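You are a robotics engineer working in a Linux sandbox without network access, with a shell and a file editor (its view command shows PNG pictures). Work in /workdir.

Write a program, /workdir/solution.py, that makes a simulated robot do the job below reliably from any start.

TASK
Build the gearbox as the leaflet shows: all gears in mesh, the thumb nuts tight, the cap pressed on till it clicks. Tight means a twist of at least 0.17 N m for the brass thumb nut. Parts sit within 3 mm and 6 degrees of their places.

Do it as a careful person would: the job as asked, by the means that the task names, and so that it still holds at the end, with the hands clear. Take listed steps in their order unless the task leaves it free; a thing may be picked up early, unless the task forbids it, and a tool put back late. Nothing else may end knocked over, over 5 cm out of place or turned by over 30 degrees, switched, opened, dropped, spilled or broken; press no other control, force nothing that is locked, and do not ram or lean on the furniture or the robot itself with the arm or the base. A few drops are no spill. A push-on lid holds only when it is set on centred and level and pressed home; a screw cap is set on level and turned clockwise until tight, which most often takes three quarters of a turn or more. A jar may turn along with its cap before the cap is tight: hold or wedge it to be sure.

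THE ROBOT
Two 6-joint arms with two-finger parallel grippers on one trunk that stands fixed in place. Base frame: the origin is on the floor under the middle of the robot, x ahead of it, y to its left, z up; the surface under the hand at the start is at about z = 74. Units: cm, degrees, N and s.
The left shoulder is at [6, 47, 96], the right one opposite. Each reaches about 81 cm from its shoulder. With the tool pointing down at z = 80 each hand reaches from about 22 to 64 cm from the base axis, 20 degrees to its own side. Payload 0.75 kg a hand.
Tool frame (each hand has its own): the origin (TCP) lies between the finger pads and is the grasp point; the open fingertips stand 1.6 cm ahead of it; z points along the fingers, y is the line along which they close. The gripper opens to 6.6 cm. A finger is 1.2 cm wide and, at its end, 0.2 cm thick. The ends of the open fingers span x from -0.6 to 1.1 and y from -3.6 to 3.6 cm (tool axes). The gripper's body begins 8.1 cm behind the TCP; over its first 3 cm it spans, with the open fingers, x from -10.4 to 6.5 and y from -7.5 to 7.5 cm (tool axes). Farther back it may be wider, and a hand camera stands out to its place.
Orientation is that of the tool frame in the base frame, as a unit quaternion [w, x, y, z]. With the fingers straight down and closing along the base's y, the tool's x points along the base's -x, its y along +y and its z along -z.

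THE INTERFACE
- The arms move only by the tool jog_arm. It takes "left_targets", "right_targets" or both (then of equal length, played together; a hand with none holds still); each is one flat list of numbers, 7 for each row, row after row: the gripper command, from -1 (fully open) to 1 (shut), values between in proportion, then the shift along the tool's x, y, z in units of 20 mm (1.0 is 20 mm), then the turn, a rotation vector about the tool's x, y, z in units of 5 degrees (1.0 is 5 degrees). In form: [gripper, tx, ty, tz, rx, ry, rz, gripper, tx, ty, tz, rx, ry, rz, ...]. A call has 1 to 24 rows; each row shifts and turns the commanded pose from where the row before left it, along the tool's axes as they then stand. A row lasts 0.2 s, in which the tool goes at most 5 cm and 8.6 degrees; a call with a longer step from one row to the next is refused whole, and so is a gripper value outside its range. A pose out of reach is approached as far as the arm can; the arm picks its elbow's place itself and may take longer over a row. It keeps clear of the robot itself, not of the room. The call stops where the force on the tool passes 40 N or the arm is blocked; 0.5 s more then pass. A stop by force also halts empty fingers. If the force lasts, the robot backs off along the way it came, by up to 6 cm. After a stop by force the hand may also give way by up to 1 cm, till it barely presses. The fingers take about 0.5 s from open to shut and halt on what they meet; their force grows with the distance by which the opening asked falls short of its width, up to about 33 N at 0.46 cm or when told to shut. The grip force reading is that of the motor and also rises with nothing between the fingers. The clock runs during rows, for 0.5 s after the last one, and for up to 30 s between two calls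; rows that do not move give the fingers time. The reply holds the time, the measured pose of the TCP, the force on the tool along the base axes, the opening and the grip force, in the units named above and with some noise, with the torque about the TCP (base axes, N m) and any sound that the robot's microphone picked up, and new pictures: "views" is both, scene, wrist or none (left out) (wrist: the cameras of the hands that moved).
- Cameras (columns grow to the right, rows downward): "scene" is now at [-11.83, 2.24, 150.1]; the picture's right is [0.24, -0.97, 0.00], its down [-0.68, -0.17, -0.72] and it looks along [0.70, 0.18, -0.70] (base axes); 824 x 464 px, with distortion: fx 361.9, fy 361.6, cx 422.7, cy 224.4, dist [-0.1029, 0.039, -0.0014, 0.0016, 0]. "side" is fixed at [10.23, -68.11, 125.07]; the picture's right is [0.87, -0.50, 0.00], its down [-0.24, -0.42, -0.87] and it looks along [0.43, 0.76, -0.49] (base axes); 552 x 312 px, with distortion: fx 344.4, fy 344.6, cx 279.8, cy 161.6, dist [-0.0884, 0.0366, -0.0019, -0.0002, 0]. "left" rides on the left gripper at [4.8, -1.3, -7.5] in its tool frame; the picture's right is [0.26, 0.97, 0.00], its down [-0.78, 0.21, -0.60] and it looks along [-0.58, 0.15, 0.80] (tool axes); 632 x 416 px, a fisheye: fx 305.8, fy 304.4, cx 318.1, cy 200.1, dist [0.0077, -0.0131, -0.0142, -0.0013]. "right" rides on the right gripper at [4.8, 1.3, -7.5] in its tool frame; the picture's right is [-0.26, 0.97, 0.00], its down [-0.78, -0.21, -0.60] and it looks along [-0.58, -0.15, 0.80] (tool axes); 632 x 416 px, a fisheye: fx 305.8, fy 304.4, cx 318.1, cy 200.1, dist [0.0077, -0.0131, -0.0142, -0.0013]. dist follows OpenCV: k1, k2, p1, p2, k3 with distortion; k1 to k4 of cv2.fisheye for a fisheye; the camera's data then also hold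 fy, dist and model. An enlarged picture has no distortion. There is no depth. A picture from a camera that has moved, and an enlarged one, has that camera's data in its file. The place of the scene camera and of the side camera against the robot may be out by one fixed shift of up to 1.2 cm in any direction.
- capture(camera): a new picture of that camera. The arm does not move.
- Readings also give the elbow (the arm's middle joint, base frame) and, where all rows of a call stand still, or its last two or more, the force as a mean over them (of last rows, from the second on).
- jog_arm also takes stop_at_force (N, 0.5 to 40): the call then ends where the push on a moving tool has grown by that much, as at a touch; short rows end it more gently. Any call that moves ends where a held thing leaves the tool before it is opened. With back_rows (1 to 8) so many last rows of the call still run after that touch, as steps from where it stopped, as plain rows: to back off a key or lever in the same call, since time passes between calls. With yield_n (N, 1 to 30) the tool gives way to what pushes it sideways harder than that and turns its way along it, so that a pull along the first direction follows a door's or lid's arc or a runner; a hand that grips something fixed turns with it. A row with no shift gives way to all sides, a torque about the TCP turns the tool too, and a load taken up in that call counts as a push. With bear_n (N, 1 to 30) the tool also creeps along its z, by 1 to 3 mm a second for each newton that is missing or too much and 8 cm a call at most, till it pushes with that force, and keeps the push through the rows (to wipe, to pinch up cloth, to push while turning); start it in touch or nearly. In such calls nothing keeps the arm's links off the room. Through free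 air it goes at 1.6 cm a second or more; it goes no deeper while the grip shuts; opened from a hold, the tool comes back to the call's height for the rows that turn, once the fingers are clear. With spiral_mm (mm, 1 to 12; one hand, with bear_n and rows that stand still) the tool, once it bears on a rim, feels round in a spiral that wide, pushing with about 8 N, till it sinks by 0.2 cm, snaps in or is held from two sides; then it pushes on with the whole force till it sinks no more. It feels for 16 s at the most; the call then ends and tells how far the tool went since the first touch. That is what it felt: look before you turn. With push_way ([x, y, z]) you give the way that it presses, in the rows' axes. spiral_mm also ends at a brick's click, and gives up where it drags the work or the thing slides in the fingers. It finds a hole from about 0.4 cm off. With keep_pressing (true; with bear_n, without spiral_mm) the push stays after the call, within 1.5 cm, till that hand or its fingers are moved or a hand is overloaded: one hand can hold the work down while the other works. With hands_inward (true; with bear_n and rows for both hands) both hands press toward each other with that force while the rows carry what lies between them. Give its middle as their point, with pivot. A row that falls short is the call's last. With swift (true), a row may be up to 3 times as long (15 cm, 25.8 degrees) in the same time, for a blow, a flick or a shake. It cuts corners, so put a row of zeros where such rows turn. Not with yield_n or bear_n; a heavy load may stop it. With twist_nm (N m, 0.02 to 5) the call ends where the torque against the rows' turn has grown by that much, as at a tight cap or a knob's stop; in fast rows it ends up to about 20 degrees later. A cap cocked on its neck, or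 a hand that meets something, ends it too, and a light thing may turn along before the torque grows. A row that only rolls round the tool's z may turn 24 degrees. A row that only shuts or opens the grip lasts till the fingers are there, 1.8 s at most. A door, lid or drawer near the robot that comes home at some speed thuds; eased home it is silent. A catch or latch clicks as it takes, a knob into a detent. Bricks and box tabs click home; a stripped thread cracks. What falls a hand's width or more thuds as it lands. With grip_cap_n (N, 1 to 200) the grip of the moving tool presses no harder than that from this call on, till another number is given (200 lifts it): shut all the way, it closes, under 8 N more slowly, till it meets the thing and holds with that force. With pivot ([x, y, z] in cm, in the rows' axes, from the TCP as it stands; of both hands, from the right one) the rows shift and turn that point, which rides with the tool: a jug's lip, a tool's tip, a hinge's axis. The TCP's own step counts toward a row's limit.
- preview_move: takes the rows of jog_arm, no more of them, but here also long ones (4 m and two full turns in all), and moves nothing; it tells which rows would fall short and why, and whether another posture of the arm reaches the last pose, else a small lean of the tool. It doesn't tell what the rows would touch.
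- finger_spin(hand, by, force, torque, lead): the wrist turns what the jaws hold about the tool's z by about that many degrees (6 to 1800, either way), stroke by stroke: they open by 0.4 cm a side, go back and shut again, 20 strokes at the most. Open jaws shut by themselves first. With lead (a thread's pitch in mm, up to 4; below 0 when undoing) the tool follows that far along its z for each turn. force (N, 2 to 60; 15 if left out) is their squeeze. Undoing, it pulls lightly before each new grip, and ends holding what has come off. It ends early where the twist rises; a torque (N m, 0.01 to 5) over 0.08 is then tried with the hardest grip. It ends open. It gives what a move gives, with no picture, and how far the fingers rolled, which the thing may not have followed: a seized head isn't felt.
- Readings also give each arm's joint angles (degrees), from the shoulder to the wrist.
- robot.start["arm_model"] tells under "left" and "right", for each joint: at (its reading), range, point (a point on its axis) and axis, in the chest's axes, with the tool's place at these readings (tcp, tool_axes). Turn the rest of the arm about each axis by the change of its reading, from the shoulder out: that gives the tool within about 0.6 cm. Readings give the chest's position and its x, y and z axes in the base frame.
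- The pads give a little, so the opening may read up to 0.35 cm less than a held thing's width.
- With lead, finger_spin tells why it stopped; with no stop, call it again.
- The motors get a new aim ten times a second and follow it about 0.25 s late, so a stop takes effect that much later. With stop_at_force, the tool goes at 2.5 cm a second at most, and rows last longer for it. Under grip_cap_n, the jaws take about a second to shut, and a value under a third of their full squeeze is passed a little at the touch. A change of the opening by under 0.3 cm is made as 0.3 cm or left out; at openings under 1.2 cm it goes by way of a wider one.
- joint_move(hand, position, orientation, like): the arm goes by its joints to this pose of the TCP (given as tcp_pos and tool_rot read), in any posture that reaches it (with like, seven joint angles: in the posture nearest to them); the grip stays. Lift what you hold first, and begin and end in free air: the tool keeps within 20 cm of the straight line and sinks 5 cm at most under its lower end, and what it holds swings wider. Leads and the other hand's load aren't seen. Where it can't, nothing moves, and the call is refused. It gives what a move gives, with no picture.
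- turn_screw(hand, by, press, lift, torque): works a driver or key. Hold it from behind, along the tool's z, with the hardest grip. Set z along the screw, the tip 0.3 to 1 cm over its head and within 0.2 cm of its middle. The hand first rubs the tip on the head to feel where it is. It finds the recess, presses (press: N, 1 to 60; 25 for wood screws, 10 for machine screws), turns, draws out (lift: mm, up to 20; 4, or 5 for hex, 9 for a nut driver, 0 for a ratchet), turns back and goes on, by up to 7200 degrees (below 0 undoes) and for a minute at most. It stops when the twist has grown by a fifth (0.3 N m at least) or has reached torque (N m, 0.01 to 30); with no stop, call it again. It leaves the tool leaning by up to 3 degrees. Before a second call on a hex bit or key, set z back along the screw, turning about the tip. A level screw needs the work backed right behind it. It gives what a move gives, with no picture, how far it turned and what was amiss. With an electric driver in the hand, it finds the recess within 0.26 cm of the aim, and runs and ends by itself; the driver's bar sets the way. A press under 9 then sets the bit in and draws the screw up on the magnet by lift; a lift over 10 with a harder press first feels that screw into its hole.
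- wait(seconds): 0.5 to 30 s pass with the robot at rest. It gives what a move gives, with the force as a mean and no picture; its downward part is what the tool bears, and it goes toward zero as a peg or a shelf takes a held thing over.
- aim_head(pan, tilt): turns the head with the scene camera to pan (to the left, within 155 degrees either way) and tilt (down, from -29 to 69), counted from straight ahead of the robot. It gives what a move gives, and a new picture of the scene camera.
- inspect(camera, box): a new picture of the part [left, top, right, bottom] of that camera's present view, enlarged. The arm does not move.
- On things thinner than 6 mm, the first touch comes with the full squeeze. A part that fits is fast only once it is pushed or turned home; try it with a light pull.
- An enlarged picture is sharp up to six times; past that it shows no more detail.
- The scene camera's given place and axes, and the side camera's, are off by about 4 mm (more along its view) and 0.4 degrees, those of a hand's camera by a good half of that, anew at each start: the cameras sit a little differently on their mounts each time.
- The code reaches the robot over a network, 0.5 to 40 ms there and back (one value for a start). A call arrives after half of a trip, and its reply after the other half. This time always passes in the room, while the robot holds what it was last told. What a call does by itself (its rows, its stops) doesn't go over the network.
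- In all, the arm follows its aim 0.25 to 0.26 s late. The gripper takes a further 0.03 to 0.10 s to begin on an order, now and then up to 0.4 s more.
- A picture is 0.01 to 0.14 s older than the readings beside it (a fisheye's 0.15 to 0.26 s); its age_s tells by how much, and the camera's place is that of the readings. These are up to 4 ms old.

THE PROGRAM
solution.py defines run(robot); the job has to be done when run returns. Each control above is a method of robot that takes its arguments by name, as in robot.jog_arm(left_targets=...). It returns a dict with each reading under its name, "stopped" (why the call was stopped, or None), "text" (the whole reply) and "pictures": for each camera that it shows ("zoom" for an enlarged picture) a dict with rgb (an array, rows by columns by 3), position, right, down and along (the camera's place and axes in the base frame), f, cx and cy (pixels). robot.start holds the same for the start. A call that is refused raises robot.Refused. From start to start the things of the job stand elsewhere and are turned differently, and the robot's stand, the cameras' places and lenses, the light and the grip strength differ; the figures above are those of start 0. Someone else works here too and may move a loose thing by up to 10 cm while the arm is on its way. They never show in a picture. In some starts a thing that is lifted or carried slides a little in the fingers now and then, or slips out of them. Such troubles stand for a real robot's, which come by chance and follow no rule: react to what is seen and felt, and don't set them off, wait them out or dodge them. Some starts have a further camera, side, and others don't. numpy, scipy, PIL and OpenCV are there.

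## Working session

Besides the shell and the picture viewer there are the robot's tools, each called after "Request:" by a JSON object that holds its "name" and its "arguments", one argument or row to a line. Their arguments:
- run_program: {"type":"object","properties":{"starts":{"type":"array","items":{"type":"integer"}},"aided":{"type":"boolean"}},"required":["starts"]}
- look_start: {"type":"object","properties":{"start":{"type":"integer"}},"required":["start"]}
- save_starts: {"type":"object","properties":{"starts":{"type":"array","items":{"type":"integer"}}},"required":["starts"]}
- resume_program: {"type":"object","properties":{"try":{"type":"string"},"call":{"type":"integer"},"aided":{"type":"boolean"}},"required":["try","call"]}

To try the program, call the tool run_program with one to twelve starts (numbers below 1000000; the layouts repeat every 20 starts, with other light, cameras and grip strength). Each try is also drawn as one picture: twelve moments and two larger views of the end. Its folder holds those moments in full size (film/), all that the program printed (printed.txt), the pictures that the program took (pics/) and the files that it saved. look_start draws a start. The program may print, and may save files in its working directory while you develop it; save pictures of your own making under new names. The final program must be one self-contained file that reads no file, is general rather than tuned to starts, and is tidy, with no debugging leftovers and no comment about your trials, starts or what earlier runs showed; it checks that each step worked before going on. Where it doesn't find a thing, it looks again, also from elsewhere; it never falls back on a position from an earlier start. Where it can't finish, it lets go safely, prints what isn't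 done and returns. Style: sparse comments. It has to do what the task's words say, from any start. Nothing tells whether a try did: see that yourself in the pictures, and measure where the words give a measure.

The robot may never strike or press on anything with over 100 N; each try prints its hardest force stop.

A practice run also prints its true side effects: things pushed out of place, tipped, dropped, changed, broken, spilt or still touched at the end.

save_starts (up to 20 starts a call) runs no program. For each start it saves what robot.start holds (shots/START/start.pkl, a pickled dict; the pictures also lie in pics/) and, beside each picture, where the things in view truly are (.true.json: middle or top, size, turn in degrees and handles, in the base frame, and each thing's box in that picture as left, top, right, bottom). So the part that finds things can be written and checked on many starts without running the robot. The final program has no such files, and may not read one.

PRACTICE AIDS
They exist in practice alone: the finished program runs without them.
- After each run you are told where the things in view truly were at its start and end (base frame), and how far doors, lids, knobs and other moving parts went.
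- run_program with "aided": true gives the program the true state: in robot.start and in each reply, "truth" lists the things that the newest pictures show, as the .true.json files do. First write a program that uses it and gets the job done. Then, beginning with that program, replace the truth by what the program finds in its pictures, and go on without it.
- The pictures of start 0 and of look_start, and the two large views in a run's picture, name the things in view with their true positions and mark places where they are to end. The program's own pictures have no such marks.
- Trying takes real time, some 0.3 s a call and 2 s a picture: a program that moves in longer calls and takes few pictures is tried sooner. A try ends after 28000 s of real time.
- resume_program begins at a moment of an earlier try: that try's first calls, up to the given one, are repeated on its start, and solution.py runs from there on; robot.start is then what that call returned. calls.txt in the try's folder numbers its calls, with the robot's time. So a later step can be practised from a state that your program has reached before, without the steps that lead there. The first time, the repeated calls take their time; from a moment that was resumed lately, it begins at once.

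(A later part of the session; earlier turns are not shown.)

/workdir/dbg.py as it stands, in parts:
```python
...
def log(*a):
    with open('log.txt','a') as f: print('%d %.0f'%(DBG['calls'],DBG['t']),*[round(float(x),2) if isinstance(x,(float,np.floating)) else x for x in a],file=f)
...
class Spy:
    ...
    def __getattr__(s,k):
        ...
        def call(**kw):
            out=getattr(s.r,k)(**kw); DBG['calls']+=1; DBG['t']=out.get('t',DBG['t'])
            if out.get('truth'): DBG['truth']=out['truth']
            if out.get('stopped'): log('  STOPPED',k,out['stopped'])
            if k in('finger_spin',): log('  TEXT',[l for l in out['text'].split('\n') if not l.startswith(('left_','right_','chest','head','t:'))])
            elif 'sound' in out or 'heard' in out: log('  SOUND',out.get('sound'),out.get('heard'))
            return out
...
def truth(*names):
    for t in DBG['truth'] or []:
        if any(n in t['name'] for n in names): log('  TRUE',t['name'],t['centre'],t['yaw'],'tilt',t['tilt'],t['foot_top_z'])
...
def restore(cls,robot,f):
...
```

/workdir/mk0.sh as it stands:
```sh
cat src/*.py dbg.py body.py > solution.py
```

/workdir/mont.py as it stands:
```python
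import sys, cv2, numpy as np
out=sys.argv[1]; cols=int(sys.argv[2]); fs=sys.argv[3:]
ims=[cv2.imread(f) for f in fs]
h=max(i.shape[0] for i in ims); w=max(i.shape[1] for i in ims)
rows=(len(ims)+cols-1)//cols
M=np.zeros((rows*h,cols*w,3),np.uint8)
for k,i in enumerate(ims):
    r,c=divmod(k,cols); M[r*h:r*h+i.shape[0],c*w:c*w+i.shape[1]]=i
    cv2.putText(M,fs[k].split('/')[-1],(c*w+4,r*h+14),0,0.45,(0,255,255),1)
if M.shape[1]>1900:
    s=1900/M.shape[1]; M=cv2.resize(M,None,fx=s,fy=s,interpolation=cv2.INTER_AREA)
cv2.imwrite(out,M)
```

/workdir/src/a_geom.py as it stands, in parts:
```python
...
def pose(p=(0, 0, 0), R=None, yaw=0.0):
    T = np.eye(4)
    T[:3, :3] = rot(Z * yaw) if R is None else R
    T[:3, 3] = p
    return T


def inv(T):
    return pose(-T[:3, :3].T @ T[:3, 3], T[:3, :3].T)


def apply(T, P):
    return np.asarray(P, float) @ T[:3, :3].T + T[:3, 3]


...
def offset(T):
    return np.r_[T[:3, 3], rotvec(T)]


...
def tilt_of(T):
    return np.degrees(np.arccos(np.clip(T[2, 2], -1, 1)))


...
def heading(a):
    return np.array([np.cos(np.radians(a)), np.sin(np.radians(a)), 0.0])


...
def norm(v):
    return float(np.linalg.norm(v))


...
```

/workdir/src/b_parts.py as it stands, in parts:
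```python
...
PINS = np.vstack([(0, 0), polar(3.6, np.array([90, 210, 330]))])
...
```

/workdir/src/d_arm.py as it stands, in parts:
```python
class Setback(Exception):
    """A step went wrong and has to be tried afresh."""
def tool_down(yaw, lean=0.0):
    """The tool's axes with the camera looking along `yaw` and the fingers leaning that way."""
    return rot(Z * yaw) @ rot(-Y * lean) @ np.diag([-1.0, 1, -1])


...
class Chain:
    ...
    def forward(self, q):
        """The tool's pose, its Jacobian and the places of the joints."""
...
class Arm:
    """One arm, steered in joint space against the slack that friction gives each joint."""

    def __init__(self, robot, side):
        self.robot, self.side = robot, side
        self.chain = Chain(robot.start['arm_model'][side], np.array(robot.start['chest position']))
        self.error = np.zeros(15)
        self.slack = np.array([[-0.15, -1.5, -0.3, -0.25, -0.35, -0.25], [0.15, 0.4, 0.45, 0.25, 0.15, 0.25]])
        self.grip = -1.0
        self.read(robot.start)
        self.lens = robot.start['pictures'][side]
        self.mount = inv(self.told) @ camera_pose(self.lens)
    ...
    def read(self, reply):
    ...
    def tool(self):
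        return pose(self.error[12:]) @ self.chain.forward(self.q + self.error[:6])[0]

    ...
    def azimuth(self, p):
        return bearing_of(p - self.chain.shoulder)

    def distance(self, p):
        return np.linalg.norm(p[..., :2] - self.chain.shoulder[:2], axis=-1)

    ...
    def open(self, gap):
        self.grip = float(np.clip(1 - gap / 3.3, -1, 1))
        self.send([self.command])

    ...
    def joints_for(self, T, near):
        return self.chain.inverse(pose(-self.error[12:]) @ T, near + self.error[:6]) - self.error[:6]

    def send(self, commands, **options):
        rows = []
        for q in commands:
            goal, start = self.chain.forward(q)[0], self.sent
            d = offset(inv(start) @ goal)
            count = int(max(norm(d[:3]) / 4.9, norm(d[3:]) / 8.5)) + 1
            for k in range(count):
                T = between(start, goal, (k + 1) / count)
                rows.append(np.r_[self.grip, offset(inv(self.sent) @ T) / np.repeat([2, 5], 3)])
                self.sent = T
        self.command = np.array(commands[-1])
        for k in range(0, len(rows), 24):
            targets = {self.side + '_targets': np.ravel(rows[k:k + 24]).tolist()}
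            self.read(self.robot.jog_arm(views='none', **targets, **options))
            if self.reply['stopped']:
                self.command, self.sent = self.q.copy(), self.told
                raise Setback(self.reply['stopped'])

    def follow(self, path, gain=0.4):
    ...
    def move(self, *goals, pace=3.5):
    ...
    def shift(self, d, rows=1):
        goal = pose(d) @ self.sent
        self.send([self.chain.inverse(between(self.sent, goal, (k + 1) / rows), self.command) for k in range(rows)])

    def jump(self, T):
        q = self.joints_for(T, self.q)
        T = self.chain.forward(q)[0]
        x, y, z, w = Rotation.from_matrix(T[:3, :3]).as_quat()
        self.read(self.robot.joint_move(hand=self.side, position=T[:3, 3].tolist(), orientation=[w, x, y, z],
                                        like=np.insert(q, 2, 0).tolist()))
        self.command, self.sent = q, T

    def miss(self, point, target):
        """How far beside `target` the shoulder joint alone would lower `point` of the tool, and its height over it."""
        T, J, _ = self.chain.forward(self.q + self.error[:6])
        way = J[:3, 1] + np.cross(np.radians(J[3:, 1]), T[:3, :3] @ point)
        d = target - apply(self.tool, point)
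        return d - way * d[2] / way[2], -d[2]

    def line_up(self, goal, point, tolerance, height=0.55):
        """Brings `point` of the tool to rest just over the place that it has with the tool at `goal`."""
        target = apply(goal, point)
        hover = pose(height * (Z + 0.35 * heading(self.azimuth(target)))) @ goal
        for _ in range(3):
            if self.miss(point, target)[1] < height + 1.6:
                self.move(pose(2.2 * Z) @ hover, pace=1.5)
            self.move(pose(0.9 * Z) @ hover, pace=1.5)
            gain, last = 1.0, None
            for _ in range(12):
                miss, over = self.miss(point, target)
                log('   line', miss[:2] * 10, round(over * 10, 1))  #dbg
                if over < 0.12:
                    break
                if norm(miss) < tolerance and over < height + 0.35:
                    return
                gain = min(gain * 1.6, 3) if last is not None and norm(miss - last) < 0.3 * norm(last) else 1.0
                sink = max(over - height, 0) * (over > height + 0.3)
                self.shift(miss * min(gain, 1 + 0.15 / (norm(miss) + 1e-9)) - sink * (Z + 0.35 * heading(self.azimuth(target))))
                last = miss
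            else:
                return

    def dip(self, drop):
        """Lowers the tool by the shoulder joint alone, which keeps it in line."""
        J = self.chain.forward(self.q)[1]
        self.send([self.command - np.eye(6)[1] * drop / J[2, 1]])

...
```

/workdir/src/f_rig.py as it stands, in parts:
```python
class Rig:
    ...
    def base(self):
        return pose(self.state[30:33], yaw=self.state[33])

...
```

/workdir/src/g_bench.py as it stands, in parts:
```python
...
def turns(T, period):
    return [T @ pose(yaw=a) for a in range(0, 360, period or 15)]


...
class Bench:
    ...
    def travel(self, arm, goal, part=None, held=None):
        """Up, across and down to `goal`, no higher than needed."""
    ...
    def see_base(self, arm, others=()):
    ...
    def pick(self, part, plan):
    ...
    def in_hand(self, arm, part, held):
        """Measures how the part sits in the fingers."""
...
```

```bash
cd /workdir; ls runs/019_start105 runs/019_start105/s | head -60; cat > body.py <<'EOF'
def text(arm): log('  TEXT',[l for l in arm.reply['text'].split('\n') if not l.startswith(('left_','right_','chest','head','t:'))])
def bear(arm,force,rows=5,**kw):
    way=(arm.tool[:3,:3].T@-Z).tolist()
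    arm.read(arm.robot.jog_arm(views='none',bear_n=force,push_way=way,**{arm.side+'_targets':[arm.grip,0,0,0,0,0,0]*rows},**kw)); text(arm)
    log('  F',arm.reply[arm.side+'_contact_force'],'cmd-q',arm.command-arm.q)
def insert(job,part,seats,entry,off):
    plan=job.plan(part,[job.rig.base@s for s in seats]); arm=plan.arm
    seat=inv(job.rig.base)@plan.target
    log('INSERT',part.kind,plan.cost,arm.side,'lean',tilt_of(-plan.hand),off)
    held=job.pick(part,plan)
    job.travel(arm,pose((entry+2.4)*Z)@job.rig.base@seat@inv(held),part,held)
    held=job.in_hand(arm,part,held)
    job.see_base(arm,[(part.shape,arm.tool@held)])
    goal=job.rig.base@seat@inv(held); foot=held[:3,3]
    where=lambda s: log(s,(apply(arm.tool,foot)-apply(goal,foot))*10)
    arm.line_up(pose(entry*Z+off)@goal,foot,.09)
    arm.dip(arm.miss(foot,apply(goal,foot)+entry*Z)[1]+.3); where(' dipped')
    bear(arm,15,spiral_mm=4); where(' spiral')
    arm.send([arm.command]); where(' still')
    truth('base','bearing')
    job.in_hand(arm,part,held)
    arm.open(3.1); where(' opened')
    arm.shift(4*Z,3); where(' lifted'); log(' cmd-q',arm.command-arm.q)
    arm.jump(pose(Z)@arm.tool); where(' jumped')
    job.loose.remove(part)
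    view=job.see_base(arm,[(part.shape,job.rig.base@seat)]); truth('base','bearing')
    part.T=seat; job.fitted.append(part)
def run(robot):
    robot=Spy(robot); job=restore(Bench,robot,'/workdir/runs/019_start105/cp_0058_dragged.pkl')
    for p,off in zip(PINS,[(0,0,0),(.25,0,0),(0,-.25,0),(0,0,0)]):
        part=[q for q in job.loose if q.kind=='bearing'][0]
        try: insert(job,part,turns(pose(np.r_[p,1.33]),0),1.42,np.array(off))
        except Setback as e: log('SETBACK',e); return
EOF
sh mk0.sh
```

```text
runs/019_start105:
calls.txt
cp_0043_start.pkl
cp_0058_dragged.pkl
film
film.png
log.txt
pics
printed.txt
s
solution.py

runs/019_start105/s:
0047_base.jpg
0047_base.pk
0058_base.jpg
0058_base.pk
0061_spot.jpg
0061_spot.pk
0071_hand.jpg
0071_hand.pk
0073_base.jpg
0073_base.pk
0094_hand.jpg
0094_hand.pk
0098_base.jpg
0098_base.pk
0098_seat.jpg
0098_seat.pk
0101_spot.jpg
0101_spot.pk
0114_hand.jpg
0114_hand.pk
0116_base.jpg
0116_base.pk
0130_hand.jpg
0130_hand.pk
0134_base.jpg
0134_base.pk
0134_seat.jpg
0134_seat.pk
0137_spot.jpg
0137_spot.pk
0149_hand.jpg
0149_hand.pk
0151_base.jpg
0151_base.pk
0179_hand.jpg
0179_hand.pk
0183_base.jpg
0183_base.pk
0183_seat.jpg
0183_seat.pk
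0187_spot.jpg
0187_spot.pk
0200_hand.jpg
0200_hand.pk
0202_base.jpg
0202_base.pk
0211_hand.jpg
```

Request:
{"name": "resume_program", "arguments": {
  "try": "019_start105",
  "call": 58,
  "aided": true
}}

```text
start 105: the program ran to its end; ended at 123 s after 59 calls; force stops 0; side effects: none; picture: runs/021_start105/film.png
truly, at the start (base frame, cm): gearbox base middle [46.5, 4.8, 76.9], turned -79.0 degrees; skate bearing middle [28.3, 2.7, 75.5], turned -100.0 degrees; skate bearing middle [27.3, -2.6, 75.5], turned -100.0 degrees; skate bearing middle [26.4, -7.9, 75.5], turned -100.0 degrees; skate bearing middle [25.4, -13.2, 75.5], turned -100.0 degrees; ring gear middle [49.1, 29.8, 74.6], turned 5.0 degrees; planet gear middle [27.0, 32.9, 75.1], turned -46.0 degrees; planet gear middle [26.5, 25.7, 75.1], turned -102.0 degrees; planet gear middle [26.7, 18.5, 75.1], turned -90.0 degrees; sun gear middle [35.4, 31.1, 77.6], turned 40.0 degrees; three-armed cover middle [43.0, -15.1, 75.1], turned 26.0 degrees; hand crank middle [34.3, 17.7, 75.7], turned -92.0 degrees; brass thumb nut middle [52.5, 18.7, 74.8], turned -65.0 degrees; brass thumb nut middle [28.8, 9.0, 74.8], turned 90.0 degrees; brass thumb nut middle [34.0, 10.5, 74.8], turned -117.0 degrees; shaft cap middle [54.3, -9.7, 74.7], turned 152.0 degrees
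truly, at the end (base frame, cm): gearbox base middle [43.1, 2.4, 76.9], turned -75.0 degrees; skate bearing middle [28.3, 2.9, 75.5], turned -100.0 degrees; skate bearing middle [27.4, -2.4, 75.5], turned -100.0 degrees; skate bearing middle [43.5, 1.0, 76.5], turned -105.0 degrees; skate bearing middle [25.8, -13.1, 75.5], turned -99.0 degrees; ring gear middle [49.1, 29.8, 74.6], turned 5.0 degrees; planet gear middle [27.0, 32.9, 75.1], turned -46.0 degrees; planet gear middle [26.5, 25.7, 75.1], turned -102.0 degrees; planet gear middle [26.7, 18.5, 75.1], turned -90.0 degrees; sun gear middle [35.4, 31.1, 77.6], turned 40.0 degrees; three-armed cover middle [43.0, -15.1, 75.1], turned 26.0 degrees; hand crank middle [34.3, 17.7, 75.7], turned -92.0 degrees; brass thumb nut middle [52.5, 18.7, 74.8], turned -65.0 degrees; brass thumb nut middle [28.8, 9.0, 74.8], turned 90.0 degrees; brass thumb nut middle [34.0, 10.5, 74.8], turned -117.0 degrees; shaft cap middle [54.3, -9.7, 74.7], turned 152.0 degrees
```

```bash
cd /workdir; grep -v "TRUE skate bearing \[2" runs/021_start105/log.txt | cut -c1-420
```

```text
58 0 INSERT bearing 1.01 left lean 20.0 [0 0 0]
58 0  travel left [25.99 -7.97 81.67] level 80.6
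61 75  spot bearing 0.81 [-0.1  -0.06 -0.13  0.01  0.01 -0.  ]
62 77    line [ 0.55 -2.4 ] 18.4
63 77    line [-1.03  0.77] 5.6
64 78    line [-1.01  0.2 ] 3.8
65 79    line [-1.06  0.08] 3.5
66 80    line [-0.99 -0.02] 3.3
71 83  take [ 1.35 -0.24  2.  ]
72 85  gap 2.07 [ 2.7  -0.75  2.19]
73 86  travel left [43.73  1.61 81.36] level 84.1
76 89  hand bearing 0.82 2.07 [-0.05  0.01 -0.06  0.22 -0.53 -0.12]
78 90  base 0.69 [-0.05  0.06  0.07] [-0.01 -0.02 -0.02 -0.08  0.01  0.02]
79 91    line [3.27 0.64] 18.9
80 92    line [1.88 0.26] 5.1
81 93    line [ 0.85 -0.59] 2.5
82 94    line [ 0.35 -0.49] 0.8
84 95    line [ 1.68 -2.7 ] 18.9
85 96    line [-1.12 -0.32] 4.2
86 97    line [-1.08 -0.88] 2.5
87 97    line [-1.06 -0.89] 2.2
88 98    line [1.05 0.86] 1.8
89 99    line [0.91 0.74] 1.7
90 100    line [ 0.11 -0.03] 1.4
91 100  dipped [-0.77  0.6  13.11]
92 104   STOPPED jog_arm stopped in row 5 (left hand): it sank and bears again, or is held from two sides; the commanded pose is now the measured one
92 104   TEXT ["left joints allow a turn about the tool's z of: [120.0, -230.0]", 'the left tool went since the first touch: [0.11, -0.31, -0.87]', 'stopped in row 5 (left hand): it sank and bears again, or is held from two sides; the commanded pose is now the measured one']
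92 104   F [1.6, -3.0, 0.0] cmd-q [ 0.15 -1.12  1.37 -1.36  0.49  1.14]
92 104  spiral [ 0.85 -3.14  3.67]
93 104  still [ 0.85 -3.17  3.68]
93 104   TRUE gearbox base [43.7, 3.1, 76.9] -75.0 tilt 0 [74.0, 79.8]
93 104   TRUE skate bearing [44.1, 1.8, 76.5] -105.0 tilt 1 [76.1, 76.9]
95 105  hand bearing 0.84 2.07 [-0.01  0.02 -0.3  -0.74  1.38  0.18]
96 106  opened [ 0.71 -2.44  3.67]
97 107  lifted [-4.93  2.3  23.19]
97 107  cmd-q [ 0.15 -2.79  0.68 -1.29  0.8   1.32]
98 108  jumped [-8.08  5.43 22.51]
100 109  base 0.67 [ 0.03 -0.05 -0.  ] [-0.   -0.    0.02 -0.   -0.05  0.  ]
100 109   TRUE gearbox base [43.7, 3.1, 76.9] -75.0 tilt 0 [74.0, 79.8]
100 109   TRUE skate bearing [44.1, 1.8, 76.5] -105.0 tilt 1 [76.1, 76.9]
100 109 INSERT bearing 2.18 left lean 25.0 [0.25 0.   0.  ]
100 109  travel left [ 25.03 -13.15  81.67] level 80.7
103 112  spot bearing 0.83 [ 0.17  0.12 -0.1   0.02 -0.01 -0.  ]
104 114    line [ 1.6  -3.61] 7.4
105 114    line [ 0.15 -1.64] 3.2
106 115    line [-1.14  0.34] 3.8
107 116    line [-1.16  0.49] 3.8
108 116    line [-0.75 -0.5 ] 1.0
110 118    line [ 1.33 -1.13] 15.3
111 119    line [0.65 0.39] 9.2
112 120    line [0.38 0.39] 8.0
117 123  take [-0.09 -1.97  6.61]
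117 123 SETBACK the fingers do not get down to the bearing
```

```bash
cd /workdir; python mont.py v/a.png 3 runs/021_start105/s/0061_spot.jpg runs/021_start105/s/0103_spot.jpg runs/021_start105/s/0095_hand.jpg; grep -n "" runs/021_start105/calls.txt | sed -n '108,118p' | cut -c1-260; ls runs/021_start105/film
```

```text
108:108 116.4 s jog_arm
109:109 117.4 s jog_arm
110:110 118.1 s jog_arm
111:111 118.8 s jog_arm
112:112 119.6 s jog_arm
113:113 120.3 s jog_arm
114:114 121.1 s jog_arm
115:115 121.8 s jog_arm
116:116 122.5 s jog_arm
117:117 123.3 s jog_arm
00_0s.png
01_13s.png
02_22s.png
03_33s.png
04_47s.png
05_62s.png
06_68s.png
07_80s.png
08_91s.png
09_104s.png
10_112s.png
11_123s.png
```

View /workdir/v/a.png

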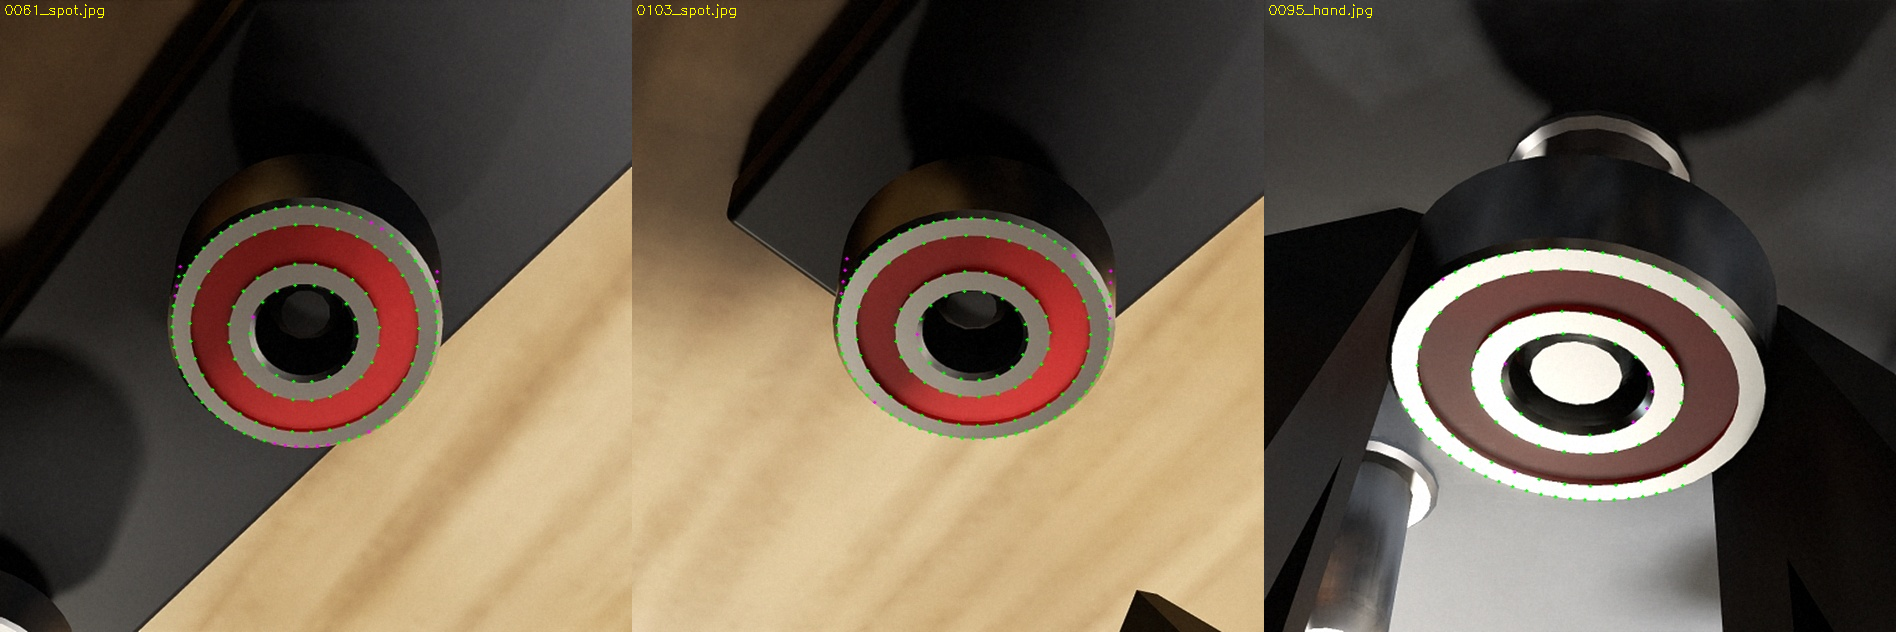

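View /workdir/runs/021_start105/film/11_123s.png

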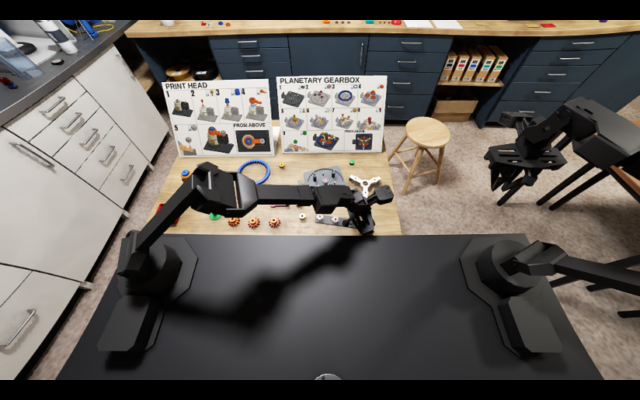

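```bash
cd /workdir; cat > body.py <<'EOF'
def run(robot):
    r=robot.start; print(r['text'])
    out=robot.preview_move(left_targets=[0,0,0,.3,0,0,0]); print(out['text'])
    out=robot.inspect(camera='scene',box=[400,215,560,305]); cv2.imwrite('z1.png',out['pictures']['zoom']['rgb'][:,:,::-1])
    out=robot.capture(camera='left'); cv2.imwrite('z2.png',out['pictures']['left']['rgb'][:,:,::-1])
    out=robot.capture(camera='right'); cv2.imwrite('z3.png',out['pictures']['right']['rgb'][:,:,::-1])
EOF
sh mk0.sh
```

```text
(no output)
```

Request:
{"name": "resume_program", "arguments": {
  "try": "021_start105",
  "call": 117,
  "aided": true
}}

```text
start 105: the program ran to its end; ended at 123 s after 4 calls; force stops 0; side effects: none; picture: runs/022_start105/film.png
truly, at the start (base frame, cm): gearbox base middle [46.5, 4.8, 76.9], turned -79.0 degrees; skate bearing middle [28.3, 2.7, 75.5], turned -100.0 degrees; skate bearing middle [27.3, -2.6, 75.5], turned -100.0 degrees; skate bearing middle [26.4, -7.9, 75.5], turned -100.0 degrees; skate bearing middle [25.4, -13.2, 75.5], turned -100.0 degrees; ring gear middle [49.1, 29.8, 74.6], turned 5.0 degrees; planet gear middle [27.0, 32.9, 75.1], turned -46.0 degrees; planet gear middle [26.5, 25.7, 75.1], turned -102.0 degrees; planet gear middle [26.7, 18.5, 75.1], turned -90.0 degrees; sun gear middle [35.4, 31.1, 77.6], turned 40.0 degrees; three-armed cover middle [43.0, -15.1, 75.1], turned 26.0 degrees; hand crank middle [34.3, 17.7, 75.7], turned -92.0 degrees; brass thumb nut middle [52.5, 18.7, 74.8], turned -65.0 degrees; brass thumb nut middle [28.8, 9.0, 74.8], turned 90.0 degrees; brass thumb nut middle [34.0, 10.5, 74.8], turned -117.0 degrees; shaft cap middle [54.3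, -9.7, 74.7], turned 152.0 degrees
truly, at the end (base frame, cm): gearbox base middle [43.1, 2.4, 76.9], turned -75.0 degrees; skate bearing middle [28.3, 2.9, 75.5], turned -100.0 degrees; skate bearing middle [27.4, -2.4, 75.5], turned -100.0 degrees; skate bearing middle [43.5, 1.0, 76.5], turned -105.0 degrees; skate bearing middle [25.8, -13.1, 75.5], turned -99.0 degrees; ring gear middle [49.1, 29.8, 74.6], turned 5.0 degrees; planet gear middle [27.0, 32.9, 75.1], turned -46.0 degrees; planet gear middle [26.5, 25.7, 75.1], turned -102.0 degrees; planet gear middle [26.7, 18.5, 75.1], turned -90.0 degrees; sun gear middle [35.4, 31.1, 77.6], turned 40.0 degrees; three-armed cover middle [43.0, -15.1, 75.1], turned 26.0 degrees; hand crank middle [34.3, 17.7, 75.7], turned -92.0 degrees; brass thumb nut middle [52.5, 18.7, 74.8], turned -65.0 degrees; brass thumb nut middle [28.8, 9.0, 74.8], turned 90.0 degrees; brass thumb nut middle [34.0, 10.5, 74.8], turned -117.0 degrees; shaft cap middle [54.3, -9.7, 74.7], turned 152.0 degrees
t: 123.3
left_tcp_pos: [24.83, -13.72, 77.76]
left_tool_rot: [0.199, 0.62, 0.749, -0.123]
left_contact_force: [-0.4, 1.2, 3.6]
left_wrist_torque: [0.21, 0.05, 0.03]
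left_finger_gap: 3.47
left_finger_force: 0.1
left_joint angles: [73.0, 53.6, 0.0, 63.0, -1.3, 36.4, -5.4]
left_elbow: [14.1, 20.5, 109.0]
left hand out of reach, approached as far as the arm can: row 1 (row 1: the arm would meet the robot's body; short by 0.7 cm and 1.0 degrees)
right_tcp_pos: [19.71, -39.65, 105.33]
right_tool_rot: [0.001, 0.017, 1.0, 0.021]
right_contact_force: [0.6, 0.8, -0.1]
right_wrist_torque: [-0.03, 0.08, -0.03]
right_finger_gap: 2.41
right_finger_force: 0.1
right_joint angles: [25.5, -40.1, 0.0, 125.3, 2.1, 93.6, 27.5]
right_elbow: [-7.3, -53.39, 122.79]
left joints allow a turn about the tool's z of: [0.0, -120.0]
chest position: [-0.0, -0.0, 96.0]
chest axes: [[1.0, 0.0, 0.0], [0.0, 1.0, 0.0], [0.0, 0.0, 1.0]]
head pan, tilt: [-0.1, 55.1]
left hand would fall short: row 1 (row 1: the arm would meet the robot's body; short by 0.6 cm and 0.0 degrees; no clear posture reaches the last pose from here; it does with the tool turned by [-2.0, 13.0, -7.0] degrees about the base axes)
```

```bash
cd /workdir; cat > body.py <<'EOF'
def ok(arm,T):
    d=offset(inv(arm.told)@T)/np.repeat([2,5],3)
    t=arm.robot.preview_move(**{arm.side+'_targets':[0]+d.tolist()})['text']
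    return 'short' not in t,t
def limit(arm,f,lo,hi):
    for _ in range(7):
        m=(lo+hi)/2; good,t=ok(arm,f(m))
        if good: hi=m
        else: lo=m; why=t
    return round(hi,1),('body' in why if 'why' in dir() else None)
def run(robot):
    arm=Arm(robot,'left')
    log(ok(arm,pose((30,20,80),tool_down(0)))[1])
    for y in (10,30,45):
      for yaw in (0,-90,-170):
        log('y',y,'yaw',yaw,[limit(arm,lambda x:pose((x,y,z),tool_down(yaw)),5,35) for z in (72,76,79,82,86)])
    for x,y in ((8,5),(13,5),(16,5),(10,20)): log('top',x,y,limit(arm,lambda z:pose((x,y,z),tool_down(-90)),70,105))
EOF
sh mk0.sh
```

```text
(no output)
```

Request:
{"name": "run_program", "arguments": {
  "starts": [105],
  "aided": true
}}

```text
start 105: the program ran to its end; ended at 10 s after 344 calls; force stops 0; side effects: none; picture: runs/023_start105/film.png
truly, at the start (base frame, cm): gearbox base middle [46.5, 4.8, 76.9], turned -79.0 degrees; skate bearing middle [28.3, 2.7, 75.5], turned -100.0 degrees; skate bearing middle [27.3, -2.6, 75.5], turned -100.0 degrees; skate bearing middle [26.4, -7.9, 75.5], turned -100.0 degrees; skate bearing middle [25.4, -13.2, 75.5], turned -100.0 degrees; ring gear middle [49.1, 29.8, 74.6], turned 5.0 degrees; planet gear middle [27.0, 32.9, 75.1], turned -46.0 degrees; planet gear middle [26.5, 25.7, 75.1], turned -102.0 degrees; planet gear middle [26.7, 18.5, 75.1], turned -90.0 degrees; sun gear middle [35.4, 31.1, 77.6], turned 40.0 degrees; three-armed cover middle [43.0, -15.1, 75.1], turned 26.0 degrees; hand crank middle [34.3, 17.7, 75.7], turned -92.0 degrees; brass thumb nut middle [52.5, 18.7, 74.8], turned -65.0 degrees; brass thumb nut middle [28.8, 9.0, 74.8], turned 90.0 degrees; brass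 thumb nut middle [34.0, 10.5, 74.8], turned -117.0 degrees; shaft cap middle [54.3, -9.7, 74.7], turned 152.0 degrees
truly, at the end (base frame, cm): gearbox base middle [46.5, 4.8, 76.9], turned -79.0 degrees; skate bearing middle [28.3, 2.7, 75.5], turned -100.0 degrees; skate bearing middle [27.3, -2.6, 75.5], turned -100.0 degrees; skate bearing middle [26.4, -7.9, 75.5], turned -100.0 degrees; skate bearing middle [25.4, -13.2, 75.5], turned -100.0 degrees; ring gear middle [49.1, 29.8, 74.6], turned 5.0 degrees; planet gear middle [27.0, 32.9, 75.1], turned -46.0 degrees; planet gear middle [26.5, 25.7, 75.1], turned -102.0 degrees; planet gear middle [26.7, 18.5, 75.1], turned -90.0 degrees; sun gear middle [35.4, 31.1, 77.6], turned 40.0 degrees; three-armed cover middle [43.0, -15.1, 75.1], turned 26.0 degrees; hand crank middle [34.3, 17.7, 75.7], turned -92.0 degrees; brass thumb nut middle [52.5, 18.7, 74.8], turned -65.0 degrees; brass thumb nut middle [28.8, 9.0, 74.8], turned 90.0 degrees; brass thumb nut middle [34.0, 10.5, 74.8], turned -117.0 degrees; shaft cap middle [54.3, -9.7, 74.7], turned 152.0 degrees
```

```bash
cd /workdir; cat runs/023*/log.txt
```

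```text
0 0 every row is in reach
0 0 y 10 yaw 0 [(24.0, True), (20.2, True), (19.5, True), (18.8, True), (5.2, None)]
0 0 y 10 yaw -90 [(24.9, True), (23.5, True), (23.3, True), (21.9, True), (5.2, None)]
0 0 y 10 yaw -170 [(28.4, True), (21.4, True), (20.7, True), (19.3, True), (5.2, None)]
0 0 y 30 yaw 0 [(24.0, True), (23.3, True), (19.8, True), (18.8, True), (5.2, None)]
0 0 y 30 yaw -90 [(24.9, True), (23.5, True), (23.3, True), (22.1, True), (5.2, None)]
0 0 y 30 yaw -170 [(28.7, True), (21.4, True), (20.9, True), (19.5, True), (5.2, None)]
0 0 y 45 yaw 0 [(24.0, True), (23.3, True), (22.8, True), (21.4, True), (18.4, True)]
0 0 y 45 yaw -90 [(25.2, True), (24.7, True), (24.0, True), (22.8, True), (21.2, True)]
0 0 y 45 yaw -170 [(28.7, True), (27.7, True), (26.6, True), (23.5, True), (19.3, True)]
0 0 top 8 5 (84.8, True)
0 0 top 13 5 (84.8, True)
0 0 top 16 5 (84.8, True)
0 0 top 10 20 (85.0, True)
```

```bash
cd /workdir
python - <<'EOF'
s=open('src/d_arm.py').read()
i=s.index("    def line_up(")
s=s[:i]+'''    def line_up(self, goal, point, tolerance, height=1.1):
        """Brings `point` of the tool to rest over the place that it has with the tool at `goal`."""
        target = apply(goal, point)
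        slope = Z + heading(self.azimuth(target)) * (self.chain.shoulder[2] - target[2]) / self.distance(target)
        hover = pose(height * slope) @ goal
        for _ in range(4):
            if self.miss(point, target)[1] < height + 0.8:
                self.move(pose(1.5 * Z) @ hover, pace=1.5)
            self.move(hover, pace=1.5)
            for count in range(16):
                miss, over = self.miss(point, target)
                log('   line', miss[:2] * 10, round(over * 10, 1))  #dbg
                if over < 0.06:
                    break
                if over > height + 0.6:
                    self.shift(miss - (over - height) * slope)
                elif norm(miss) < tolerance + 0.006 * count:
                    return
                else:
                    self.shift(miss * min(1, 0.5 + 0.04 / norm(miss)))
            height += 0.2
        raise Setback('the hand does not come to rest in line')

    def dip(self, drop):
        """Lowers the tool by the shoulder joint alone, which keeps it in line."""
        J = self.chain.forward(self.q)[1]
        self.send([self.command - np.eye(6)[1] * drop / J[2, 1]])

    def over(self, goal, point):
        return (apply(self.tool, point) - apply(goal, point))[2]

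    def push(self, goal, force):
        """Heads for `goal`, with each joint wound up for a plumb push of `force` on top."""
        q = self.joints_for(goal, self.q)
        lead = self.slack.mean(0) + np.ptp(self.slack, axis=0) / 2 * np.clip((q - self.q) / 0.3, -1, 1)
        torque = np.degrees(self.chain.forward(q)[1][2]) / 100 * force
        self.send(np.linspace(self.command, q + lead - torque / self.STIFFNESS, 3)[1:])

    def lower(self, goal, point, force, least=0.0):
        """Goes straight down to `goal`, pushing up to `force` on what resists. Gives how far short it ends."""
        push, short = least, self.over(goal, point)
        for _ in range(20):
            if short < 0.08:
                break
            self.push(pose(max(short - 0.7, -0.15) * Z) @ goal, push)
            before, short = short, self.over(goal, point)
            log('   lower', push, (apply(self.tool, point) - apply(goal, point)) * 10, self.reply[self.side + '_contact_force'])  #dbg
            if before - short < 0.12:
                if push >= force:
                    break
                push = min(push + max(3, force / 5), force)
        return short

    def relax(self):
        self.send(np.linspace(self.command, self.q + self.slack.mean(0), 3)[1:])
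'''
s=s.replace('''against the slack that friction gives each joint."""
''','''against the slack that friction gives each joint."""
    STIFFNESS = np.array([3.75, 3.75, 5.4, 1.5, 1.5, 1.5])
''')
s=s.replace('''            if self.reply['stopped']:
                self.command, self.sent = self.q.copy(), self.told
                raise Setback(self.reply['stopped'])
''','''            if self.reply['stopped'] or 'out of reach' in self.reply['text']:
                self.command, self.sent = self.q.copy(), self.told
                raise Setback(self.reply['stopped'] or 'the arm fell short')
''')
open('src/d_arm.py','w').write(s)
s=open('dbg.py').read()
s=s.replace("            if k in('finger_spin',):","            if 'out of reach' in out.get('text',''): log('  SHORT',[l for l in out['text'].split('\\n') if 'out of reach' in l])\n            if k in('finger_spin',):")
s=s.replace("            elif 'sound' in out or 'heard' in out: log('  SOUND',out.get('sound'),out.get('heard'))","            else:\n                odd=[l for l in out.get('text','').split('\\n') if not l.startswith(('left','right','chest','head','t:','stopped')) and l.strip()]\n                if odd and k not in('inspect','aim_head','preview_move'): log('  TEXT',odd)")
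open('dbg.py','w').write(s)
EOF
cat t14.py | head -40; python - <<'EOF'
import pickle
d=pickle.load(open('/workdir/data/105/scene.pkl','rb')); print(type(d), [type(x) for x in d]); 
EOF
```

```text
exec(open('dev.py').read())
from scipy.optimize import least_squares
class FR:
    def __init__(s,st): s.start=st
ALL=pickle.load(open('v/obs.pkl','rb'))
for mode in ('shift','shared','turn'):
  tot=0
  for s,(obs,x0,xe,B,st) in ALL.items():
    arms=[Arm(FR(st),'left'),Arm(FR(st),'right')]
    sig=np.r_[Rig.SPREAD,Rig.SPREAD,.05,.05,.02,.3,[1]*6]
    W=[np.linalg.cholesky(np.linalg.inv(np.linalg.inv(o[3]+1e-3*np.eye(6))+np.diag(np.repeat([.02,.06],3)**2))).T for o in obs]
    def res(x,sig,x0):
        r=[(x-x0)/sig]
        for (i,q,M,_),w in zip(obs,W):
            A=arms[i]; e=x[12*i:12*i+12]; g=x[28+3*i:31+3*i]
            G=pose(g) if mode=='shift' else pose(x[28:31]) if mode=='shared' else pose(A.chain.shoulder)@pose(R=rot(g))@pose(-A.chain.shoulder)
            P=inv(nudge(e[6:])@A.mount) if q is None else inv(G@A.camera(q,e))@pose(x[24:27],yaw=x[27])
            r.append(w@offset(inv(M)@P))
        return np.concatenate(r)
    t=np.r_[B[:3,3],yaw_of(B)]; x1=np.r_[x0[:24],t,np.zeros(6)]
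    b=least_squares(res,np.r_[xe,np.zeros(6)],args=(sig,x1)); tot+=2*b.cost
    if mode=='shift' or s in(101,112,104): print(mode,s,'chi %.0f'%(2*b.cost),b.x[:6],b.x[12:18],b.x[28:])
  print(mode,tot/20)
<class 'tuple'> [<class 'dict'>, <class 'dict'>]
```

```bash
cd /workdir; sed -n '/def line_up/,$p' src/d_arm.py | head -30; python - <<'EOF'
import pickle
d=pickle.load(open('/workdir/data/105/scene.pkl','rb')); print([list(x.keys()) for x in d]); 
EOF
cat t12.py | head -20
```

```text
    def line_up(self, goal, point, tolerance, height=1.1):
        """Brings `point` of the tool to rest over the place that it has with the tool at `goal`."""
        target = apply(goal, point)
        slope = Z + heading(self.azimuth(target)) * (self.chain.shoulder[2] - target[2]) / self.distance(target)
        hover = pose(height * slope) @ goal
        for _ in range(4):
            if self.miss(point, target)[1] < height + 0.8:
                self.move(pose(1.5 * Z) @ hover, pace=1.5)
            self.move(hover, pace=1.5)
            for count in range(16):
                miss, over = self.miss(point, target)
                log('   line', miss[:2] * 10, round(over * 10, 1))  #dbg
                if over < 0.06:
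                    break
                if over > height + 0.6:
                    self.shift(miss - (over - height) * slope)
                elif norm(miss) < tolerance + 0.006 * count:
                    return
                else:
                    self.shift(miss * min(1, 0.5 + 0.04 / norm(miss)))
            height += 0.2
        raise Setback('the hand does not come to rest in line')

    def dip(self, drop):
        """Lowers the tool by the shoulder joint alone, which keeps it in line."""
        J = self.chain.forward(self.q)[1]
        self.send([self.command - np.eye(6)[1] * drop / J[2, 1]])

    def over(self, goal, point):
        return (apply(self.tool, point) - apply(goal, point))[2]
[['rgb', 'f', 'cx', 'cy', 'position', 'right', 'down', 'along'], ['truth', 'start']]
exec(open('dev.py').read())
class FR:
    def __init__(s,st): s.start=st
for s in [int(a) for a in sys.argv[1:]] or range(100,120):
    v=loadpic(f'data/{s}/scene.pkl'); e=pickle.load(open(f'data/{s}/scene.pkl','rb'))[1]
    tr=[true_pose(t) for t in e['truth']]; r=FR(e['start'])
    arms=[Arm(r,'left'),Arm(r,'right')]
    rig=Rig(arms,Chart(v,74).find('base',1)[0]); t0=time.time(); line=f'{s}'
    for A in arms:
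        for k in range(4):
            f=f'data/{s}/{A.side}{k}.pkl'; w=loadpic(f); ex=pickle.load(open(f,'rb'))[1]
            A.q,A.gap=ex['q'],ex['gap']; w.T=A.camera(A.q,A.error); w.cover(fingers(A.gap)+knuckles(A.gap),A.tool,.3)
            sup=rig.see_base(A,w,alone('base'))
            line+=' %.2f'%(sup or 0)
            if k==3:
                d=offset(inv(rig.base)@rig.fit.T); line+=' (%.2f %.2f)'%(norm(d[:3]),norm(d[3:]))
        m=A.error[6:9].copy()
        f=f'data/{s}/{A.side}0.pkl'; w=loadpic(f); ex=pickle.load(open(f,'rb'))[1]
        A.q,A.gap=ex['q'],ex['gap']; w.T=A.camera(A.q,A.error)
        line+=' f%.2f '%rig.see_fingers(A,w)+str(A.error[6:9]-m)+' |'
```

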